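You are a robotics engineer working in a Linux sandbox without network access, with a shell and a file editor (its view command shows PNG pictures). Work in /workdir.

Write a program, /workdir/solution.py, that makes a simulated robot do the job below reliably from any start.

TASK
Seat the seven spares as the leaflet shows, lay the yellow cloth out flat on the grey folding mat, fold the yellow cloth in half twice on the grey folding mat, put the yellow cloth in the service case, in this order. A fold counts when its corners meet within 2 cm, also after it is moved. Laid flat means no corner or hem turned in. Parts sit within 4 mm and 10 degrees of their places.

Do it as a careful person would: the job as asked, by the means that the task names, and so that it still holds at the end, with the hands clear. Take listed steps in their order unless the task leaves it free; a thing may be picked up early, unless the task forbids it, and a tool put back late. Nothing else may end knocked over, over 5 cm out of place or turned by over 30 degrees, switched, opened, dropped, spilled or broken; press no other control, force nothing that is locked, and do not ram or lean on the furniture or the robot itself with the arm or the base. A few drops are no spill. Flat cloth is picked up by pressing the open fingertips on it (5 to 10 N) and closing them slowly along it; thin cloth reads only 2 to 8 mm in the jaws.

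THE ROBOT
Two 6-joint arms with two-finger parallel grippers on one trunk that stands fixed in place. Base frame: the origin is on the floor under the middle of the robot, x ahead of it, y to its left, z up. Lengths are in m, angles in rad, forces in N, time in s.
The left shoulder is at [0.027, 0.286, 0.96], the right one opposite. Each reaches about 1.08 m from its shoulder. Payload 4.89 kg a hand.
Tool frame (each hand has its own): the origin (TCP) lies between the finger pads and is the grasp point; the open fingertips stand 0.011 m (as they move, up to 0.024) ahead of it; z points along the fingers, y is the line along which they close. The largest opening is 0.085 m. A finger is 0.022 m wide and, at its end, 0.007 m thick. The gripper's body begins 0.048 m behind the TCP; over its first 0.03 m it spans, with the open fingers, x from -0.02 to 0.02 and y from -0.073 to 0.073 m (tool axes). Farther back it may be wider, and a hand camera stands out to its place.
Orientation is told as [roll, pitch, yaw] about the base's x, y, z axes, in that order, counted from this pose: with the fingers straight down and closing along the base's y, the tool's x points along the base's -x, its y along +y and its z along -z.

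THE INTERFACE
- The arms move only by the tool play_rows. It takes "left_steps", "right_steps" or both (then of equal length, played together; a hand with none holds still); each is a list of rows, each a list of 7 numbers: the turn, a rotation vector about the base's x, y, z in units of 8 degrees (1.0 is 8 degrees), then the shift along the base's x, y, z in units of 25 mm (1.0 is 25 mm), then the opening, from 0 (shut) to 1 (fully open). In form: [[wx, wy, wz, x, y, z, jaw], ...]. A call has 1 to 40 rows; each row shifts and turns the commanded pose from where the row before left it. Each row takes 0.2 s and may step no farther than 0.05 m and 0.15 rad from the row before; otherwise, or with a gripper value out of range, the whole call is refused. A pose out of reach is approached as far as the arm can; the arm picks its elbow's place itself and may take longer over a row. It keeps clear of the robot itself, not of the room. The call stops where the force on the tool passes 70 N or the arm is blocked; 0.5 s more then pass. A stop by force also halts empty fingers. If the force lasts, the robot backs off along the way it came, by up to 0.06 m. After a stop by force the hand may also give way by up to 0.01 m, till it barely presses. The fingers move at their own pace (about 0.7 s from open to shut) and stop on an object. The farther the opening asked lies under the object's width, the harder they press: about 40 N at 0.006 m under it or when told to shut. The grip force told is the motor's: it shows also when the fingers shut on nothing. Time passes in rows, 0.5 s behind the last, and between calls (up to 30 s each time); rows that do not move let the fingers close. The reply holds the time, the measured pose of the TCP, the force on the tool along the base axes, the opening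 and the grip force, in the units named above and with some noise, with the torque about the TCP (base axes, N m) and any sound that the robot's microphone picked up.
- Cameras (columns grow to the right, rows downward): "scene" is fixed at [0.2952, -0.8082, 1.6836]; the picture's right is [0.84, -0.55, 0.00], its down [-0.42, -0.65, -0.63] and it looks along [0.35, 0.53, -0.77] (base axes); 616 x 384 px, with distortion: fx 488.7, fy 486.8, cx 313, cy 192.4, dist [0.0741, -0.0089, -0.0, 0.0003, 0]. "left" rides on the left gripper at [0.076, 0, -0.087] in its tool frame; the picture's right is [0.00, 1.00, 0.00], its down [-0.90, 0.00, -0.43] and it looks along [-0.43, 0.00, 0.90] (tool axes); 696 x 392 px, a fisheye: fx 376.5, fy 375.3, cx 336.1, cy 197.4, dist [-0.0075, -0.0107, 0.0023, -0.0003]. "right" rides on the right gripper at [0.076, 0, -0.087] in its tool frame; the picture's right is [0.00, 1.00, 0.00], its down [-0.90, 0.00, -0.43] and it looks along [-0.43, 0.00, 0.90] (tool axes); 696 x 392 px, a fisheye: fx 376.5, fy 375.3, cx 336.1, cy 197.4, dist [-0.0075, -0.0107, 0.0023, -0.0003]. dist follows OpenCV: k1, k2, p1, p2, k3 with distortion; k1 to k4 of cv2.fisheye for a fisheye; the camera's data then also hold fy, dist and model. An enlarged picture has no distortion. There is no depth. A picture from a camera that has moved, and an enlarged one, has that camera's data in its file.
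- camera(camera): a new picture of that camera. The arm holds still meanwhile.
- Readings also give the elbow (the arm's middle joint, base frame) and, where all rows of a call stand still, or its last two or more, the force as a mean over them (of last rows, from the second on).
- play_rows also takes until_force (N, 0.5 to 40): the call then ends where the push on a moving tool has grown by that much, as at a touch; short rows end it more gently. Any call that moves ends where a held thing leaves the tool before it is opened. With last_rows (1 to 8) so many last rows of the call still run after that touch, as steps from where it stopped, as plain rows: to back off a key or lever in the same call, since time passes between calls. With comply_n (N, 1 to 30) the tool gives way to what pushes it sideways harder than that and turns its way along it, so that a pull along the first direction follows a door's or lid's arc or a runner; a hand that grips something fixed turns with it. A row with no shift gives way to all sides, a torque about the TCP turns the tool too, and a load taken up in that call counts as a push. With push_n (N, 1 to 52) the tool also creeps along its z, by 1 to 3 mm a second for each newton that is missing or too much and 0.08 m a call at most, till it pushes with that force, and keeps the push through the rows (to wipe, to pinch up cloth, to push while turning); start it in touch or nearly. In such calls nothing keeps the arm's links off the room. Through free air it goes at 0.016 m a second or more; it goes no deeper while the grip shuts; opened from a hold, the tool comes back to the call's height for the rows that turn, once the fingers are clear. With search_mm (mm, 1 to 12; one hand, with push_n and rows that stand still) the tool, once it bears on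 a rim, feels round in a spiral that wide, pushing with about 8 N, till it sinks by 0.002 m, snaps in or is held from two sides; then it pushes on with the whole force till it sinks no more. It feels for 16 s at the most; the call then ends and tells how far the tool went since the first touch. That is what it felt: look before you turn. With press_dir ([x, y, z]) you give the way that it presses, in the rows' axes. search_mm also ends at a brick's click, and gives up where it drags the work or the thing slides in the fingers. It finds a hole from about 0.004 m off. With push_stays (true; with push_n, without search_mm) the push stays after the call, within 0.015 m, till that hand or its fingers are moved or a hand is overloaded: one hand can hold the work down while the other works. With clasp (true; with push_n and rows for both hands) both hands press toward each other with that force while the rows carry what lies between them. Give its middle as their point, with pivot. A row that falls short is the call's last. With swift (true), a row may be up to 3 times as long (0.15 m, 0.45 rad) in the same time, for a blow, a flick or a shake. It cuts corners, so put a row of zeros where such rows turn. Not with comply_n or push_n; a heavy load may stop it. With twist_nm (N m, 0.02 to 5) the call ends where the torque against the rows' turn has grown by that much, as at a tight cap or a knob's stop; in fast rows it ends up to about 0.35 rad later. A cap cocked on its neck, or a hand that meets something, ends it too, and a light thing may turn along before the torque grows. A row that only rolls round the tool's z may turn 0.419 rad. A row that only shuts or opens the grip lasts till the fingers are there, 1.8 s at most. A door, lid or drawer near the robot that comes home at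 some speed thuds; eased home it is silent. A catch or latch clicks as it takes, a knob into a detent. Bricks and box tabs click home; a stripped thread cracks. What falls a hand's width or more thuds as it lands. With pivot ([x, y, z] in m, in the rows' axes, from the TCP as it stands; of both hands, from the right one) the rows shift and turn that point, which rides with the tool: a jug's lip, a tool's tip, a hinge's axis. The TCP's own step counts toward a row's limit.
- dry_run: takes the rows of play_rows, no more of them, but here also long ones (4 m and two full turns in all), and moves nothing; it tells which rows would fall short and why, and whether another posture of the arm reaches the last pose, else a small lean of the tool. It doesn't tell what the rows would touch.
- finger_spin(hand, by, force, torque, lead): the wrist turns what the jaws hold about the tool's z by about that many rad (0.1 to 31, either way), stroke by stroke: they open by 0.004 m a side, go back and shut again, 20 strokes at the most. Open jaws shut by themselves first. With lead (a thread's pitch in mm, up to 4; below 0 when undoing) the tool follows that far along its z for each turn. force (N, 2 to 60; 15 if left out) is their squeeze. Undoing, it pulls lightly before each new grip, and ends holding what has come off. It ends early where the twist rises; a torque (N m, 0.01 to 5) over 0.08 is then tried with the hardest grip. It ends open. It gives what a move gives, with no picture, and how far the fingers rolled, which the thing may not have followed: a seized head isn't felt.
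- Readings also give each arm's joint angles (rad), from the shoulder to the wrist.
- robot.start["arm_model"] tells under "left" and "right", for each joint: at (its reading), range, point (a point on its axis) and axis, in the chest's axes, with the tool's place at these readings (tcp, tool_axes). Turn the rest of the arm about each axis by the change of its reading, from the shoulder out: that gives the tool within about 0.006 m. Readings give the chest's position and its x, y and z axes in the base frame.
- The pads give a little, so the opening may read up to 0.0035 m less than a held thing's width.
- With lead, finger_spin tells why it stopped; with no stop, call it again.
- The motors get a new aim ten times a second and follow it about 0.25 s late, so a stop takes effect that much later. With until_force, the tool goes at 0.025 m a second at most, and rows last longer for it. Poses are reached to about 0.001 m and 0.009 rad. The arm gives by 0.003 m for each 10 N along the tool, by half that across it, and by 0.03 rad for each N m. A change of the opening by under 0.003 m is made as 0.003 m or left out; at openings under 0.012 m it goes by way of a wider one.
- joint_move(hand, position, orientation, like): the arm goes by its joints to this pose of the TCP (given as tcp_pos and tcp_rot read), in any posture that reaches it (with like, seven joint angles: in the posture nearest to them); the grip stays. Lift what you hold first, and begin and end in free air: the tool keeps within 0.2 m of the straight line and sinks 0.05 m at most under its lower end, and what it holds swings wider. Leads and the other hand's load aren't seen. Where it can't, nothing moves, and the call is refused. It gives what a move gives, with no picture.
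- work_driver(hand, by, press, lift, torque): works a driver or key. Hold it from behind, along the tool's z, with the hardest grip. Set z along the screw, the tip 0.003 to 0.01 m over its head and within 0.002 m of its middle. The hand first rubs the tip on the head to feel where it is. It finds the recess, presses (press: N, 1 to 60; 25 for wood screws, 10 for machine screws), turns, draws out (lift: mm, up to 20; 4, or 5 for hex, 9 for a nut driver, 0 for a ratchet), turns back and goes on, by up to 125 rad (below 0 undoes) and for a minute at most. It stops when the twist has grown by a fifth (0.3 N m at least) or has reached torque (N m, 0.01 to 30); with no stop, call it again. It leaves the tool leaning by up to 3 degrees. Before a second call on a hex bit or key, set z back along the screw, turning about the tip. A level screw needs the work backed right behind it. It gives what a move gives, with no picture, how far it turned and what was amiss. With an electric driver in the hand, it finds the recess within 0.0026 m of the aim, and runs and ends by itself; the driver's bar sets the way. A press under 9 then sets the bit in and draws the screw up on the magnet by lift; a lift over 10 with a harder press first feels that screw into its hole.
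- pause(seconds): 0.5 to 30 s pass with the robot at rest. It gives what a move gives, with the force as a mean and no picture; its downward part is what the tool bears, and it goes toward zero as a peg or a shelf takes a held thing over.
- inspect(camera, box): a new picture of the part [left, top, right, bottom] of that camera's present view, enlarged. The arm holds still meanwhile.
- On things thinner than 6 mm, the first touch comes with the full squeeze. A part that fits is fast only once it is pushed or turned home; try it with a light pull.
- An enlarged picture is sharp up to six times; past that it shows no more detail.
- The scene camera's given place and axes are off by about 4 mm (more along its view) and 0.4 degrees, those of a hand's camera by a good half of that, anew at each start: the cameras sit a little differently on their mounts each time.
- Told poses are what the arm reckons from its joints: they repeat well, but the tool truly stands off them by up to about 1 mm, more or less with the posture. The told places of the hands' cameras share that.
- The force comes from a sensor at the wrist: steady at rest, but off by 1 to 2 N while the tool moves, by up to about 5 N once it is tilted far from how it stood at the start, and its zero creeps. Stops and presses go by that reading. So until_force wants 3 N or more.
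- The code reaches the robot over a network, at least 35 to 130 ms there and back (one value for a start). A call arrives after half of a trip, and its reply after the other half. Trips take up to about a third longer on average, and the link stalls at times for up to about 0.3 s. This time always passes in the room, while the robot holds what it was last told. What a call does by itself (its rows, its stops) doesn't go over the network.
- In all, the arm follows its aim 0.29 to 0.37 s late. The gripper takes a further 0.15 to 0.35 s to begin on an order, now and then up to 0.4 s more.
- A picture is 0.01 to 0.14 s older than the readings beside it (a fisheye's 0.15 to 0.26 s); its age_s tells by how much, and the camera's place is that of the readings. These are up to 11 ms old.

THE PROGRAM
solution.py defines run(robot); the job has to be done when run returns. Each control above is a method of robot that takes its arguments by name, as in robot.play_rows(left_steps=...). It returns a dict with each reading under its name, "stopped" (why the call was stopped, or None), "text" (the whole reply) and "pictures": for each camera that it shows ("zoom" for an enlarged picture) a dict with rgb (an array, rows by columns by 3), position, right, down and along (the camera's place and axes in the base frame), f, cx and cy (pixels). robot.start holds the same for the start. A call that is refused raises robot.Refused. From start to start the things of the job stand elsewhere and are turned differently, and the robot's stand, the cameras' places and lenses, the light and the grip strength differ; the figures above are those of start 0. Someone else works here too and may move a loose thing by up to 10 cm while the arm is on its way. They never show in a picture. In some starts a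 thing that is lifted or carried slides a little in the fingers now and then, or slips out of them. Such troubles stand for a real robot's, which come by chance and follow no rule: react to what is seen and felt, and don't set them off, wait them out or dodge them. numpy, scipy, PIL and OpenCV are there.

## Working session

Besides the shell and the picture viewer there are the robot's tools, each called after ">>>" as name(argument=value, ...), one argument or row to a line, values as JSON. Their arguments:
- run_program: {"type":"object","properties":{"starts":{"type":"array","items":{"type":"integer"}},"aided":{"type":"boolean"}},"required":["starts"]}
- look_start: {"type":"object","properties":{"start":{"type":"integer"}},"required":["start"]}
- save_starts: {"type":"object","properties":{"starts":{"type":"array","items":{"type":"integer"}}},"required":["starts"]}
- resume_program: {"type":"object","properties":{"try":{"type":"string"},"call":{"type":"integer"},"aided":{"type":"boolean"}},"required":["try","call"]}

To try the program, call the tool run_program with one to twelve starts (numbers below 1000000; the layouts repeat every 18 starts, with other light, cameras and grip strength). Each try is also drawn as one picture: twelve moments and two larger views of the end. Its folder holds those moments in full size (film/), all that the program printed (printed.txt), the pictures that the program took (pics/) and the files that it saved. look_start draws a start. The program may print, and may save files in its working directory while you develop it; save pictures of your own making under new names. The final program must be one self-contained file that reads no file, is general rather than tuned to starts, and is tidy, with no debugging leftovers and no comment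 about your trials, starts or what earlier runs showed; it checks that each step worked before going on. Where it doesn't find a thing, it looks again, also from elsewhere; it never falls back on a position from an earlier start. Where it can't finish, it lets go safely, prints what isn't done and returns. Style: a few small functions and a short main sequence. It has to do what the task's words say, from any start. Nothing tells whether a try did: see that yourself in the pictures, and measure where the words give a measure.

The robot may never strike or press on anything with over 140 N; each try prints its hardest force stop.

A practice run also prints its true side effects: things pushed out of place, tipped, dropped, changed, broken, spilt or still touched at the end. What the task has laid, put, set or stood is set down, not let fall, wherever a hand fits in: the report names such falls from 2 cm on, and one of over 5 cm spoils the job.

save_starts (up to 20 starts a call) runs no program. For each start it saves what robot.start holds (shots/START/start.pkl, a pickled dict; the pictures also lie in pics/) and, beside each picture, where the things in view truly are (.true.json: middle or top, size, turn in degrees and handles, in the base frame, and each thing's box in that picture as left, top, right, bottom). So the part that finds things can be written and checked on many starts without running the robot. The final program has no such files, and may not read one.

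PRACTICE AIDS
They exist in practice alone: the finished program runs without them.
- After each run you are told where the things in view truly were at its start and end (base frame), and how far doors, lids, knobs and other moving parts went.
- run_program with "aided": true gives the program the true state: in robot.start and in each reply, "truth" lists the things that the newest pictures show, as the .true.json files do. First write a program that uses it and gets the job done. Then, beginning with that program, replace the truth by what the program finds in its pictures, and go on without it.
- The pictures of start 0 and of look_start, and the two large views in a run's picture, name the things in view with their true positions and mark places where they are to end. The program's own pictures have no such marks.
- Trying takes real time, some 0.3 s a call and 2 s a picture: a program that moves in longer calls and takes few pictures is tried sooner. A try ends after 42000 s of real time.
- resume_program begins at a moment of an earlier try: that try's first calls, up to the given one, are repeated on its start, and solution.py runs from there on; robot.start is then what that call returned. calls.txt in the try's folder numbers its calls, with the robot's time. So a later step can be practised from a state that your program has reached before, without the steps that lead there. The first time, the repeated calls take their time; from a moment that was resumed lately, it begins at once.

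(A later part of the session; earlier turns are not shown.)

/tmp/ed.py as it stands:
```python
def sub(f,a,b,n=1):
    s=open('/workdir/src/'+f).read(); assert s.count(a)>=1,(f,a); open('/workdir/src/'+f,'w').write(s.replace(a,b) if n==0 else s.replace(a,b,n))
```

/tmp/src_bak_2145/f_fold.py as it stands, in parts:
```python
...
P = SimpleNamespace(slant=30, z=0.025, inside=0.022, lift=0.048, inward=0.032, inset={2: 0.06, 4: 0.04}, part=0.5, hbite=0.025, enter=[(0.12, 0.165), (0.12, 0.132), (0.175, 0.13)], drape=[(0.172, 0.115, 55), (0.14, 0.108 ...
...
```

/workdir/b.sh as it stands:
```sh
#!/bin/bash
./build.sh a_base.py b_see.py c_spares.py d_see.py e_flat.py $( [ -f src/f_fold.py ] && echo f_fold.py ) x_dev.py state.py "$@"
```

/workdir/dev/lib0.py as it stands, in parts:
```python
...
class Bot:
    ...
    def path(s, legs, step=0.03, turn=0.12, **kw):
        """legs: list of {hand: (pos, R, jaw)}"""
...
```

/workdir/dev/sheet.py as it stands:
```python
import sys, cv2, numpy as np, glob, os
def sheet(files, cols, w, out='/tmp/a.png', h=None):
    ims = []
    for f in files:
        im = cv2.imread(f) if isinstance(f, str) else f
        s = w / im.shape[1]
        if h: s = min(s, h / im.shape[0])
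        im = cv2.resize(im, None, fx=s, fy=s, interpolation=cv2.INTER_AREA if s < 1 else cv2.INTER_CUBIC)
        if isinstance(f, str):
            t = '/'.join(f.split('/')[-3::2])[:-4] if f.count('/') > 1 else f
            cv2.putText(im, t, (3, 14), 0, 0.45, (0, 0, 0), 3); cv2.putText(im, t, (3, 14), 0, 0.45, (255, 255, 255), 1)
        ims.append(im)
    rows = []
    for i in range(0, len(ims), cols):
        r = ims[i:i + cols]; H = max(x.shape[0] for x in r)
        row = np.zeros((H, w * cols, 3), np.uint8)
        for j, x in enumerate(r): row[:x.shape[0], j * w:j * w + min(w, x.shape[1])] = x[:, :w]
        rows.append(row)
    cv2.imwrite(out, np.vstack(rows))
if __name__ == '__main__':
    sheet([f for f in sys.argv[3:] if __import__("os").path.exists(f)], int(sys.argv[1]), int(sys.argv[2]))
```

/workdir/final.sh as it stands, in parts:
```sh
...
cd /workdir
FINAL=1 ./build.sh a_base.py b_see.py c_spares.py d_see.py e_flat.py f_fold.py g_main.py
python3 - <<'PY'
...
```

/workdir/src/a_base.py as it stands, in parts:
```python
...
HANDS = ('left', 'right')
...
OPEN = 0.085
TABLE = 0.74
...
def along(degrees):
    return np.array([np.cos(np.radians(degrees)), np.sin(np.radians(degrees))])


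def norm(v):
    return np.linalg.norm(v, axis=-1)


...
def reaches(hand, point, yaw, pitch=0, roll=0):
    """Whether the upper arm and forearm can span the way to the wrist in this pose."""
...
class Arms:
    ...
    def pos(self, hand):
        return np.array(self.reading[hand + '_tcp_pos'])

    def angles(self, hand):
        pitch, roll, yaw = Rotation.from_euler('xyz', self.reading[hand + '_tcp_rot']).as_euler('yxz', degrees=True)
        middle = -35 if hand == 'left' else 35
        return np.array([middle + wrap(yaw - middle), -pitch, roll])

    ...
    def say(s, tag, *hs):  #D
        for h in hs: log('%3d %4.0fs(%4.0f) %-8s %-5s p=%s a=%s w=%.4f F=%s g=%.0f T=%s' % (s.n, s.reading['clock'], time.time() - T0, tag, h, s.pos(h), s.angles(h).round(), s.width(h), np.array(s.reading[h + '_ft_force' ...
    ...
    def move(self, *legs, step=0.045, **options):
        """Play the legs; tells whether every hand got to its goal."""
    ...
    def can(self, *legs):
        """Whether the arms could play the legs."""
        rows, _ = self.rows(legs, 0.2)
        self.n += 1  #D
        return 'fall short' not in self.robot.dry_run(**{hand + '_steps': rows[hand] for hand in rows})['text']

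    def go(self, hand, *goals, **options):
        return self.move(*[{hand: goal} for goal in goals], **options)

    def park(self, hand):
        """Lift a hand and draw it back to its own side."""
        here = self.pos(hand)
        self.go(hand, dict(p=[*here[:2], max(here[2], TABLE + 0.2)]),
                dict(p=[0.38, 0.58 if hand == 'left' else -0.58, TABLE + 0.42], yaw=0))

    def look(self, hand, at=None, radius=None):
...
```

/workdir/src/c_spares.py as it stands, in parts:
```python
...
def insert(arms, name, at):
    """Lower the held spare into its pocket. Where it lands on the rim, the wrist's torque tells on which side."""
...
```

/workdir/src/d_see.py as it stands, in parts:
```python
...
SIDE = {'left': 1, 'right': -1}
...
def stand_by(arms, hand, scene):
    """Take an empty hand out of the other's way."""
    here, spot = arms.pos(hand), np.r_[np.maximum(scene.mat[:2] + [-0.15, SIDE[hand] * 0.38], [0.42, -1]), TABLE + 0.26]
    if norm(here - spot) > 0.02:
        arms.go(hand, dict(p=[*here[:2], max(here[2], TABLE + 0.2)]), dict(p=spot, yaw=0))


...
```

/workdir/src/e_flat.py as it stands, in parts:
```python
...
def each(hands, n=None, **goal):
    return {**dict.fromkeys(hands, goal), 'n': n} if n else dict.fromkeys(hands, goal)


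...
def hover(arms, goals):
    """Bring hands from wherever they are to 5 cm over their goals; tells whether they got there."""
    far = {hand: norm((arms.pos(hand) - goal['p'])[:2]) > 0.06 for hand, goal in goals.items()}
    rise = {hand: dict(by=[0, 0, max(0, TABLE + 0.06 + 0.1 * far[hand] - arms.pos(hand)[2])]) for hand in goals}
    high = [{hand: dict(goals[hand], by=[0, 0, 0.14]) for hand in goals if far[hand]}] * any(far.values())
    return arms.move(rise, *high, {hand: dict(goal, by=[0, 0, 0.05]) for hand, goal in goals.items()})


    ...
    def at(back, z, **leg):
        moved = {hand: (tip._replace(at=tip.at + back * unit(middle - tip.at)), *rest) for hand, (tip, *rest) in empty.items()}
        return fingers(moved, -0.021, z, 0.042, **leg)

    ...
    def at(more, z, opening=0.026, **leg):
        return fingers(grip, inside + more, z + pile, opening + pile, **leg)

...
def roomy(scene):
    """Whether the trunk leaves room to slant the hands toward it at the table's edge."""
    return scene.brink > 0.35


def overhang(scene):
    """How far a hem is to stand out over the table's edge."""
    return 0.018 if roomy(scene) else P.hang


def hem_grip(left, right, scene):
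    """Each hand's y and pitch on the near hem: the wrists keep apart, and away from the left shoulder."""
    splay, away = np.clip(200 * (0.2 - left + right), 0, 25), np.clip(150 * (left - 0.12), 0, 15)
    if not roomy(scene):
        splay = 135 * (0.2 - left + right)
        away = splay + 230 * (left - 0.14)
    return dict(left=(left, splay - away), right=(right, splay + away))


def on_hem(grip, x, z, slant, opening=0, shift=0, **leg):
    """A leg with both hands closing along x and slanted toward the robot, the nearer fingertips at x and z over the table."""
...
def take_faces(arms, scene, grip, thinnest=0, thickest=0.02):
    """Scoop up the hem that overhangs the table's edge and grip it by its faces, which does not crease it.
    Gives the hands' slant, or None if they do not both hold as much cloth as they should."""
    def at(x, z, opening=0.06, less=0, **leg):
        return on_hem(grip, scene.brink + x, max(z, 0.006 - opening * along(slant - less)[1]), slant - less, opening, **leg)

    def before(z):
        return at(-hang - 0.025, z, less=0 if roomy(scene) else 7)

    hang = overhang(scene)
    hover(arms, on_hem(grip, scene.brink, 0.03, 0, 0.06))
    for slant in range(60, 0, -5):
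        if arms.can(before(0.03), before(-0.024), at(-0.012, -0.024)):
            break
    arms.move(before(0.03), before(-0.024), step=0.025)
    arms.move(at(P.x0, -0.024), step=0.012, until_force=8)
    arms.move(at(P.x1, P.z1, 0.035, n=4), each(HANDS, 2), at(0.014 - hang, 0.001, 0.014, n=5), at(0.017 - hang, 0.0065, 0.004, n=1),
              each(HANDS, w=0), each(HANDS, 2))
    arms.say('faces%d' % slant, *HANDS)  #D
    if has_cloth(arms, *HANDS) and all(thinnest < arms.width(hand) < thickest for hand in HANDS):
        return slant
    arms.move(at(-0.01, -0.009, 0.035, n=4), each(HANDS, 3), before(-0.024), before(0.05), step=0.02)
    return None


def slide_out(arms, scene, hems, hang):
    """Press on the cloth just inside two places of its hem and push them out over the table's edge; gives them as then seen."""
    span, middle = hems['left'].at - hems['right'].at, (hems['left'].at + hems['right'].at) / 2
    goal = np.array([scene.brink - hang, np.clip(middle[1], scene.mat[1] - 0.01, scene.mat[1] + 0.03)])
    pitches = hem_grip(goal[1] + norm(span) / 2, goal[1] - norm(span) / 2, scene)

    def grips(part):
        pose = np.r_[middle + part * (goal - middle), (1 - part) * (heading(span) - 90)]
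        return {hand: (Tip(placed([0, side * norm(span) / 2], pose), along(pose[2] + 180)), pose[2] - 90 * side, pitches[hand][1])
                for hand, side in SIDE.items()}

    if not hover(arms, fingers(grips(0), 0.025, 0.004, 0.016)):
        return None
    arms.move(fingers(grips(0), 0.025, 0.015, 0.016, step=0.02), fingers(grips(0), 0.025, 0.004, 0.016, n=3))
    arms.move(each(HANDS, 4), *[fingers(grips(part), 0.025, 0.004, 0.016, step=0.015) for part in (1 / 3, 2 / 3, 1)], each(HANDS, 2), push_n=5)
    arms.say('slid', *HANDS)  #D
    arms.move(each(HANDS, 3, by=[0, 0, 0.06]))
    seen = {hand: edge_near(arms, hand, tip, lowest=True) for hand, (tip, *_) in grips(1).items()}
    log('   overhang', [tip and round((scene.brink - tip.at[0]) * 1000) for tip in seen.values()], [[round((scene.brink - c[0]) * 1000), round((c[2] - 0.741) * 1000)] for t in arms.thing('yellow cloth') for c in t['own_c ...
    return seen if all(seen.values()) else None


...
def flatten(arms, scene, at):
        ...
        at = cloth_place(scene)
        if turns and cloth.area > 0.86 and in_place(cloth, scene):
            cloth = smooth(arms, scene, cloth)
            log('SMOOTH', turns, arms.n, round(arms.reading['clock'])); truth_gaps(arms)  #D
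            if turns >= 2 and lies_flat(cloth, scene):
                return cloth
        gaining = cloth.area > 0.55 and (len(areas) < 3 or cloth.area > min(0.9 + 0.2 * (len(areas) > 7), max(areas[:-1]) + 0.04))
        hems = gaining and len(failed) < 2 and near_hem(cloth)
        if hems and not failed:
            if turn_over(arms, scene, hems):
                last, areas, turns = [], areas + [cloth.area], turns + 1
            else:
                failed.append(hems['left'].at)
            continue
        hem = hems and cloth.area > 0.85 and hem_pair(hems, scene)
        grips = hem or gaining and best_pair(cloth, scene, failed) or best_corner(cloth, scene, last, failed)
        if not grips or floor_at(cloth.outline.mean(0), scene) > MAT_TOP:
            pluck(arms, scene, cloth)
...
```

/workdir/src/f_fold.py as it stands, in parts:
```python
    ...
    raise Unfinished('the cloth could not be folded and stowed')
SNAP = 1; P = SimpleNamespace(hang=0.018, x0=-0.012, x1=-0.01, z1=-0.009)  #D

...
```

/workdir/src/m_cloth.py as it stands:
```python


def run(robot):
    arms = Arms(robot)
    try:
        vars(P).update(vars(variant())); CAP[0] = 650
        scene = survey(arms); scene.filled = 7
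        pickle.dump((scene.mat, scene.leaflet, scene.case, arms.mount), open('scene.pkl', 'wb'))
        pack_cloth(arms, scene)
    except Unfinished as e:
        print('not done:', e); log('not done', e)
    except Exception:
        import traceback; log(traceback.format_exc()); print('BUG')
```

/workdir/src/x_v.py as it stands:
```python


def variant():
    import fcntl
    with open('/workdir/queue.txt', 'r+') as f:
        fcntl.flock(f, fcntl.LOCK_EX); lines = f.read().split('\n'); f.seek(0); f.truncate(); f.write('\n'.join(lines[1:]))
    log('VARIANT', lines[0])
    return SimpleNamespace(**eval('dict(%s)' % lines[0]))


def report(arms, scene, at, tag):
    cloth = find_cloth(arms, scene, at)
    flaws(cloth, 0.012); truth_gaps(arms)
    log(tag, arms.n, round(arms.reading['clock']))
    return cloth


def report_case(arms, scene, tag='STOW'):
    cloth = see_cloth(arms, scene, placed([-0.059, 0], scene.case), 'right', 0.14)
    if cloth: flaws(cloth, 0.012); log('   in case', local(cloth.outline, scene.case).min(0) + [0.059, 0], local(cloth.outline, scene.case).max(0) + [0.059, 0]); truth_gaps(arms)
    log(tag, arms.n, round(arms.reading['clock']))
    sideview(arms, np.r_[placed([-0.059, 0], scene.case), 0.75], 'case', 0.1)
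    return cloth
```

View /tmp/a.png

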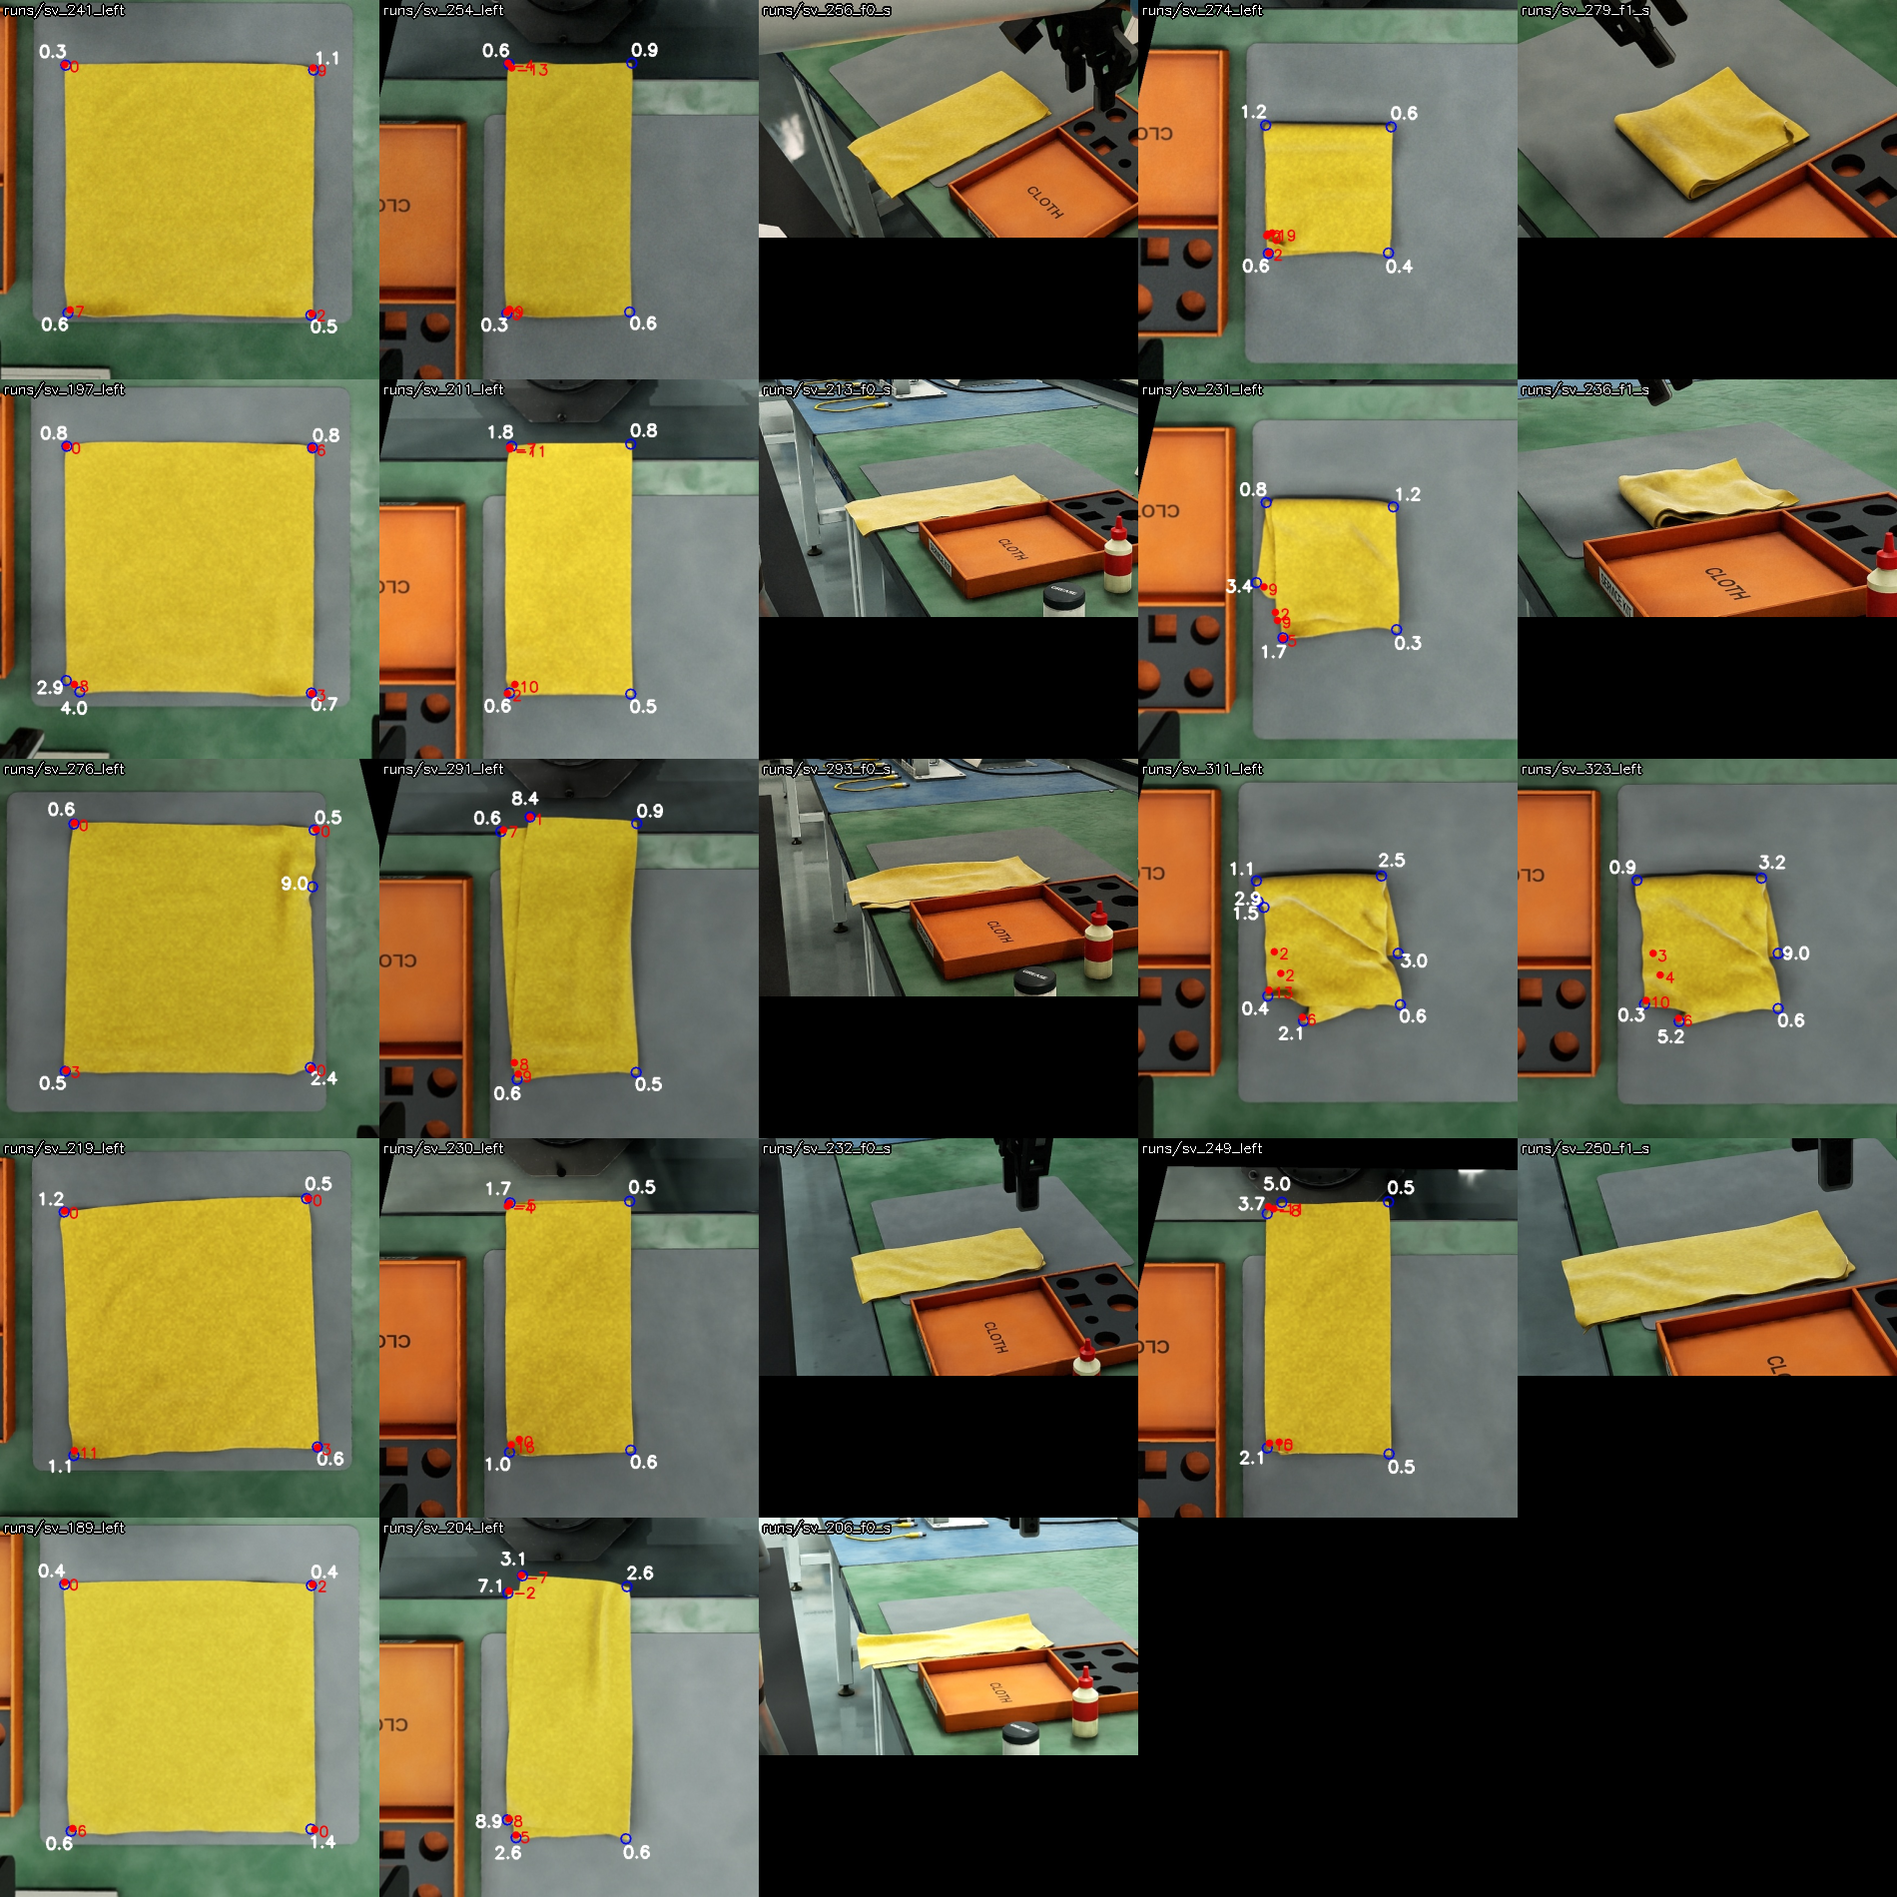

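```bash
cd /workdir && cat > /tmp/e3.py <<'EOF'
import sys; sys.path.insert(0,'/tmp')
from ed import sub
E='e_flat.py'; F='f_fold.py'; A='a_base.py'; D='d_see.py'
s=open('/workdir/src/'+E).read()
i=s.index('    def at(x, z, opening=0.06, less=0'); j=s.index("    arms.say('faces%d'")
s=s[:i]+'''    def at(x, z, opening=OPEN, less=0, **leg):
        return on_hem(grip, scene.brink + x, max(z, 0.006 - opening * along(slant - less)[1]), slant - less, opening, **leg)

    def before(z):
        return at(-hang - 0.025, z, less=7)

    hang = overhang(scene)
    hover(arms, on_hem(grip, scene.brink, 0.03, 0, OPEN))
    for slant in range(60, 0, -4):
        if arms.can(before(0.03), before(-0.03), at(-0.005, -0.03), at(-0.001, 0.006, 0.004)):
            break
    arms.move(before(0.03), before(-0.03), step=0.025)
    arms.move(at(-0.005, -0.03), step=0.012, until_force=8)
    arms.say('under', *HANDS)  #D
    arms.move(at(-0.005, -0.024, n=2), at(P.x1, -0.013, n=3), at(-0.003, 0.002, n=4),
              *[at(-0.003, 0.002, opening, n=5) for opening in (0.06, 0.035, 0.014)], at(0.017 - hang, 0.0065, 0.004, n=1),
              each(HANDS, w=0), each(HANDS, 2))
'''+s[j:]
open('/workdir/src/'+E,'w').write(s)
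sub(E,'before(-0.024), before(0.05)','before(-0.03), before(0.05)')
sub(E,'''        splay = 135 * (0.2 - left + right)
        away = splay + 230 * (left - 0.14)''','''        splay = 100 * (0.235 - left + right)
        away = splay + 200 * (left - 0.125)''')
sub(E,'''    goal = np.array([scene.brink - hang, np.clip(middle[1], scene.mat[1] - 0.01, scene.mat[1] + 0.03)])
''','''    aside = np.clip(middle[1] - scene.mat[1], -0.01, 0.03) if roomy(scene) else -0.02
    goal = np.array([scene.brink - hang, scene.mat[1] + aside])
''')
sub(F,'hang=0.018, x0=-0.012, x1=-0.01, z1=-0.009','hang=0.018, x1=-0.007')
sub(A,'''    def park(self, hand):
        """Lift a hand and draw it back to its own side."""
        here = self.pos(hand)
        self.go(hand, dict(p=[*here[:2], max(here[2], TABLE + 0.2)]),
                dict(p=[0.38, 0.58 if hand == 'left' else -0.58, TABLE + 0.42], yaw=0))
''','''    def rise(self, hand, height):
        """The goal straight over a hand, at least height above the table, with its tilt kept if the arm reaches that."""
        here = self.pos(hand)
        above = np.maximum(here, [*here[:2], TABLE + height])
        return dict(by=above - here) if reaches(hand, above, *self.angles(hand)) else dict(p=above)

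    def park(self, hand):
        """Lift a hand and draw it back to its own side."""
        self.go(hand, self.rise(hand, 0.2), dict(p=[0.38, 0.58 if hand == 'left' else -0.58, TABLE + 0.42], yaw=0))
''')
sub(A,'''        here = self.pos(hand)
        rise = [dict(p=[*here[:2], min(point[2], TABLE + 0.16)])] if here[2] < min(point[2], TABLE + 0.14) - 0.005 else []
''','''        rise = [self.rise(hand, min(height, 0.16))] if self.pos(hand)[2] < TABLE + min(height, 0.14) - 0.005 else []
''')
sub(D,'''    here, spot = arms.pos(hand), np.r_[np.maximum(scene.mat[:2] + [-0.15, SIDE[hand] * 0.38], [0.42, -1]), TABLE + 0.26]
    if norm(here - spot) > 0.02:
        arms.go(hand, dict(p=[*here[:2], max(here[2], TABLE + 0.2)]), dict(p=spot, yaw=0))''','''    spot = np.r_[np.maximum(scene.mat[:2] + [-0.15, SIDE[hand] * 0.38], [0.42, -1]), TABLE + 0.26]
    if norm(arms.pos(hand) - spot) > 0.02:
        arms.go(hand, arms.rise(hand, 0.2), dict(p=spot, yaw=0))''')
EOF
python3 /tmp/e3.py; grep -n -B12 -A22 '314  620s' runs/151_start53/log.txt | cut -c1-260 | sed -n 10,24p; python3 dev/sheet.py 2 500 runs/151_start53/sv_311_left.jpg $(ls runs/151_start53/film/*.png | tail -2)
```

```text
127-   cloth 303 right area 0.55 0.55 [[0.297, 0.249, 0.741], [0.471, 0.157, 0.752], [0.401, 0.209, 0.757], [0.475, 0.421, 0.767]]
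128-   cloth 311 left area 0.56 0.56 [[0.297, 0.249, 0.741], [0.471, 0.157, 0.752], [0.401, 0.209, 0.757], [0.457, 0.443, 0.764]]
129-  STOPPED 314 stopped in row 18 (left hand): the force on the tool passed its limit at 105 N (the readings are from after the stop); the commanded pose is now the measured one
130:314  620s(2105) slid     left  p=[0.3496 0.3192 0.7663] a=[-97. -37.   5.] w=0.0167 F=[ 0.1 -0.4  6.9] g=1 T=[ 0.06 -0.02  0.01]
131:314  620s(2105) slid     right p=[0.3071 0.1082 0.7686] a=[83. 31. -1.] w=0.0151 F=[0.6 0.8 1.2] g=0 T=[0.05 0.04 0.1 ]
132-   edge left []
133-   edge right []
134-   overhang [None, None] [[-2, 0]]
135-  SHORT 320 right [ 0.42   -0.2378  1.      0.      0.      0.      0.016 ] [0.3076 0.1094 0.8875] [82.0759 14.4972 -0.7766] ['right hand out of reach, approached as far as the arm can: row 3 (row 3: the arm would meet the other arm; short by 0.007 m and 0
136-   cloth 326 left area 0.48 0.49 [[0.274, 0.113, 0.741], [0.466, 0.138, 0.752], [0.381, 0.131, 0.761], [0.328, 0.348, 0.761]]
137-   corner (np.float64(-12.422195251591031), 1, {'left': (Tip(at=array([0.5438, 0.1756]), out=array([ 0.9806, -0.1962]), flaw=np.float64(0.4721793501774726), index=np.int64(292)), np.float64(78.68402498083731))})
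138-   edge left [-6.4]
139-333  654s(2216) tighten  left  p=[0.512  0.1893 0.7682] a=[78. -0.  3.] w=0.0041 F=[-1.9 -0.8  7.2] g=3 T=[ 0.02 -0.05  0.  ]
140-334  656s(2235) shut     left  p=[0.5115 0.1892 0.7681] a=[78. -0.  3.] w=0.0027 F=[-2.4  0.1  6.7] g=32 T=[ 0.07  0.03 -0.02]
141-335  657s(2244) pinch    left  p=[0.5108 0.1893 0.7849] a=[79.  0.  3.] w=0.0027 F=[-0.9 -0.3 -0.3] g=31 T=[ 0.02 -0.11 -0.01]
```

View /tmp/a.png

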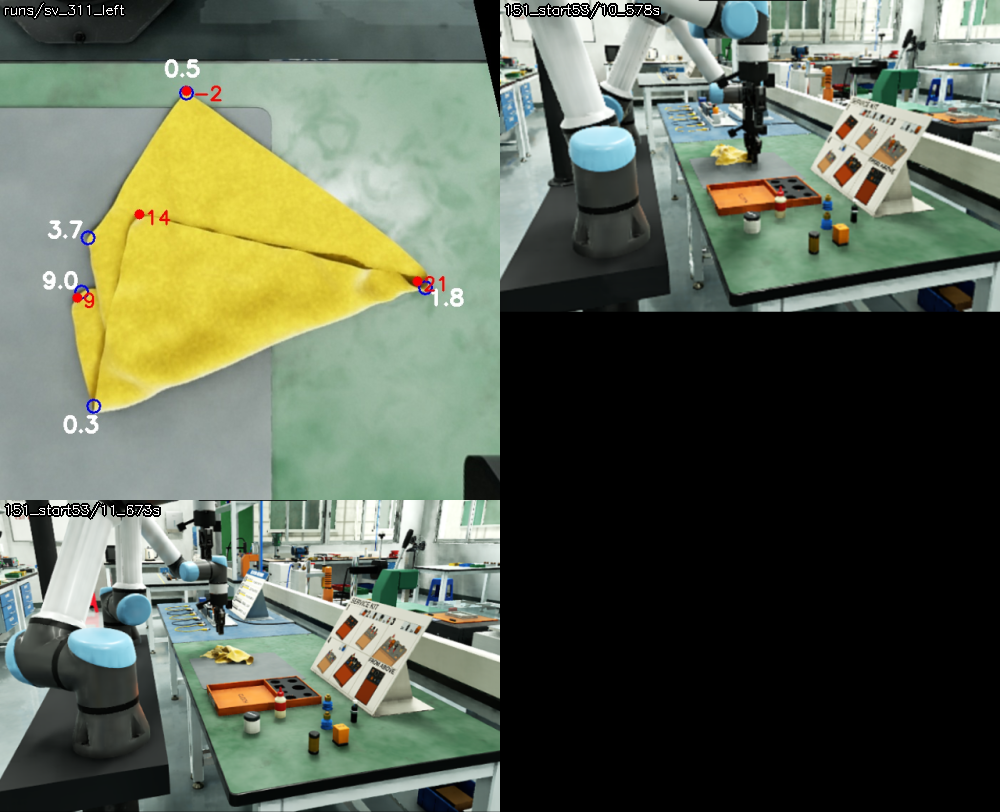

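```bash
cd /workdir && cat > /tmp/e4.py <<'EOF'
import sys; sys.path.insert(0,'/tmp')
from ed import sub
E='e_flat.py'
sub(E,'''        if hems and not failed:
''','''        if hems and not failed and all(abs(tip.at[1] - scene.mat[1]) < 0.165 for tip in hems.values()):
''')
EOF
python3 /tmp/e4.py; sed -i 's/CAP\[0\] = 650/CAP[0] = 580/' src/m_cloth.py && ./b.sh x_v.py m_cloth.py && printf 'v=0\nhang=0.015, x1=-0.006\n%.0s' 1 2 3 4 5 6 > queue.txt
```

```text
1772 solution.py
```

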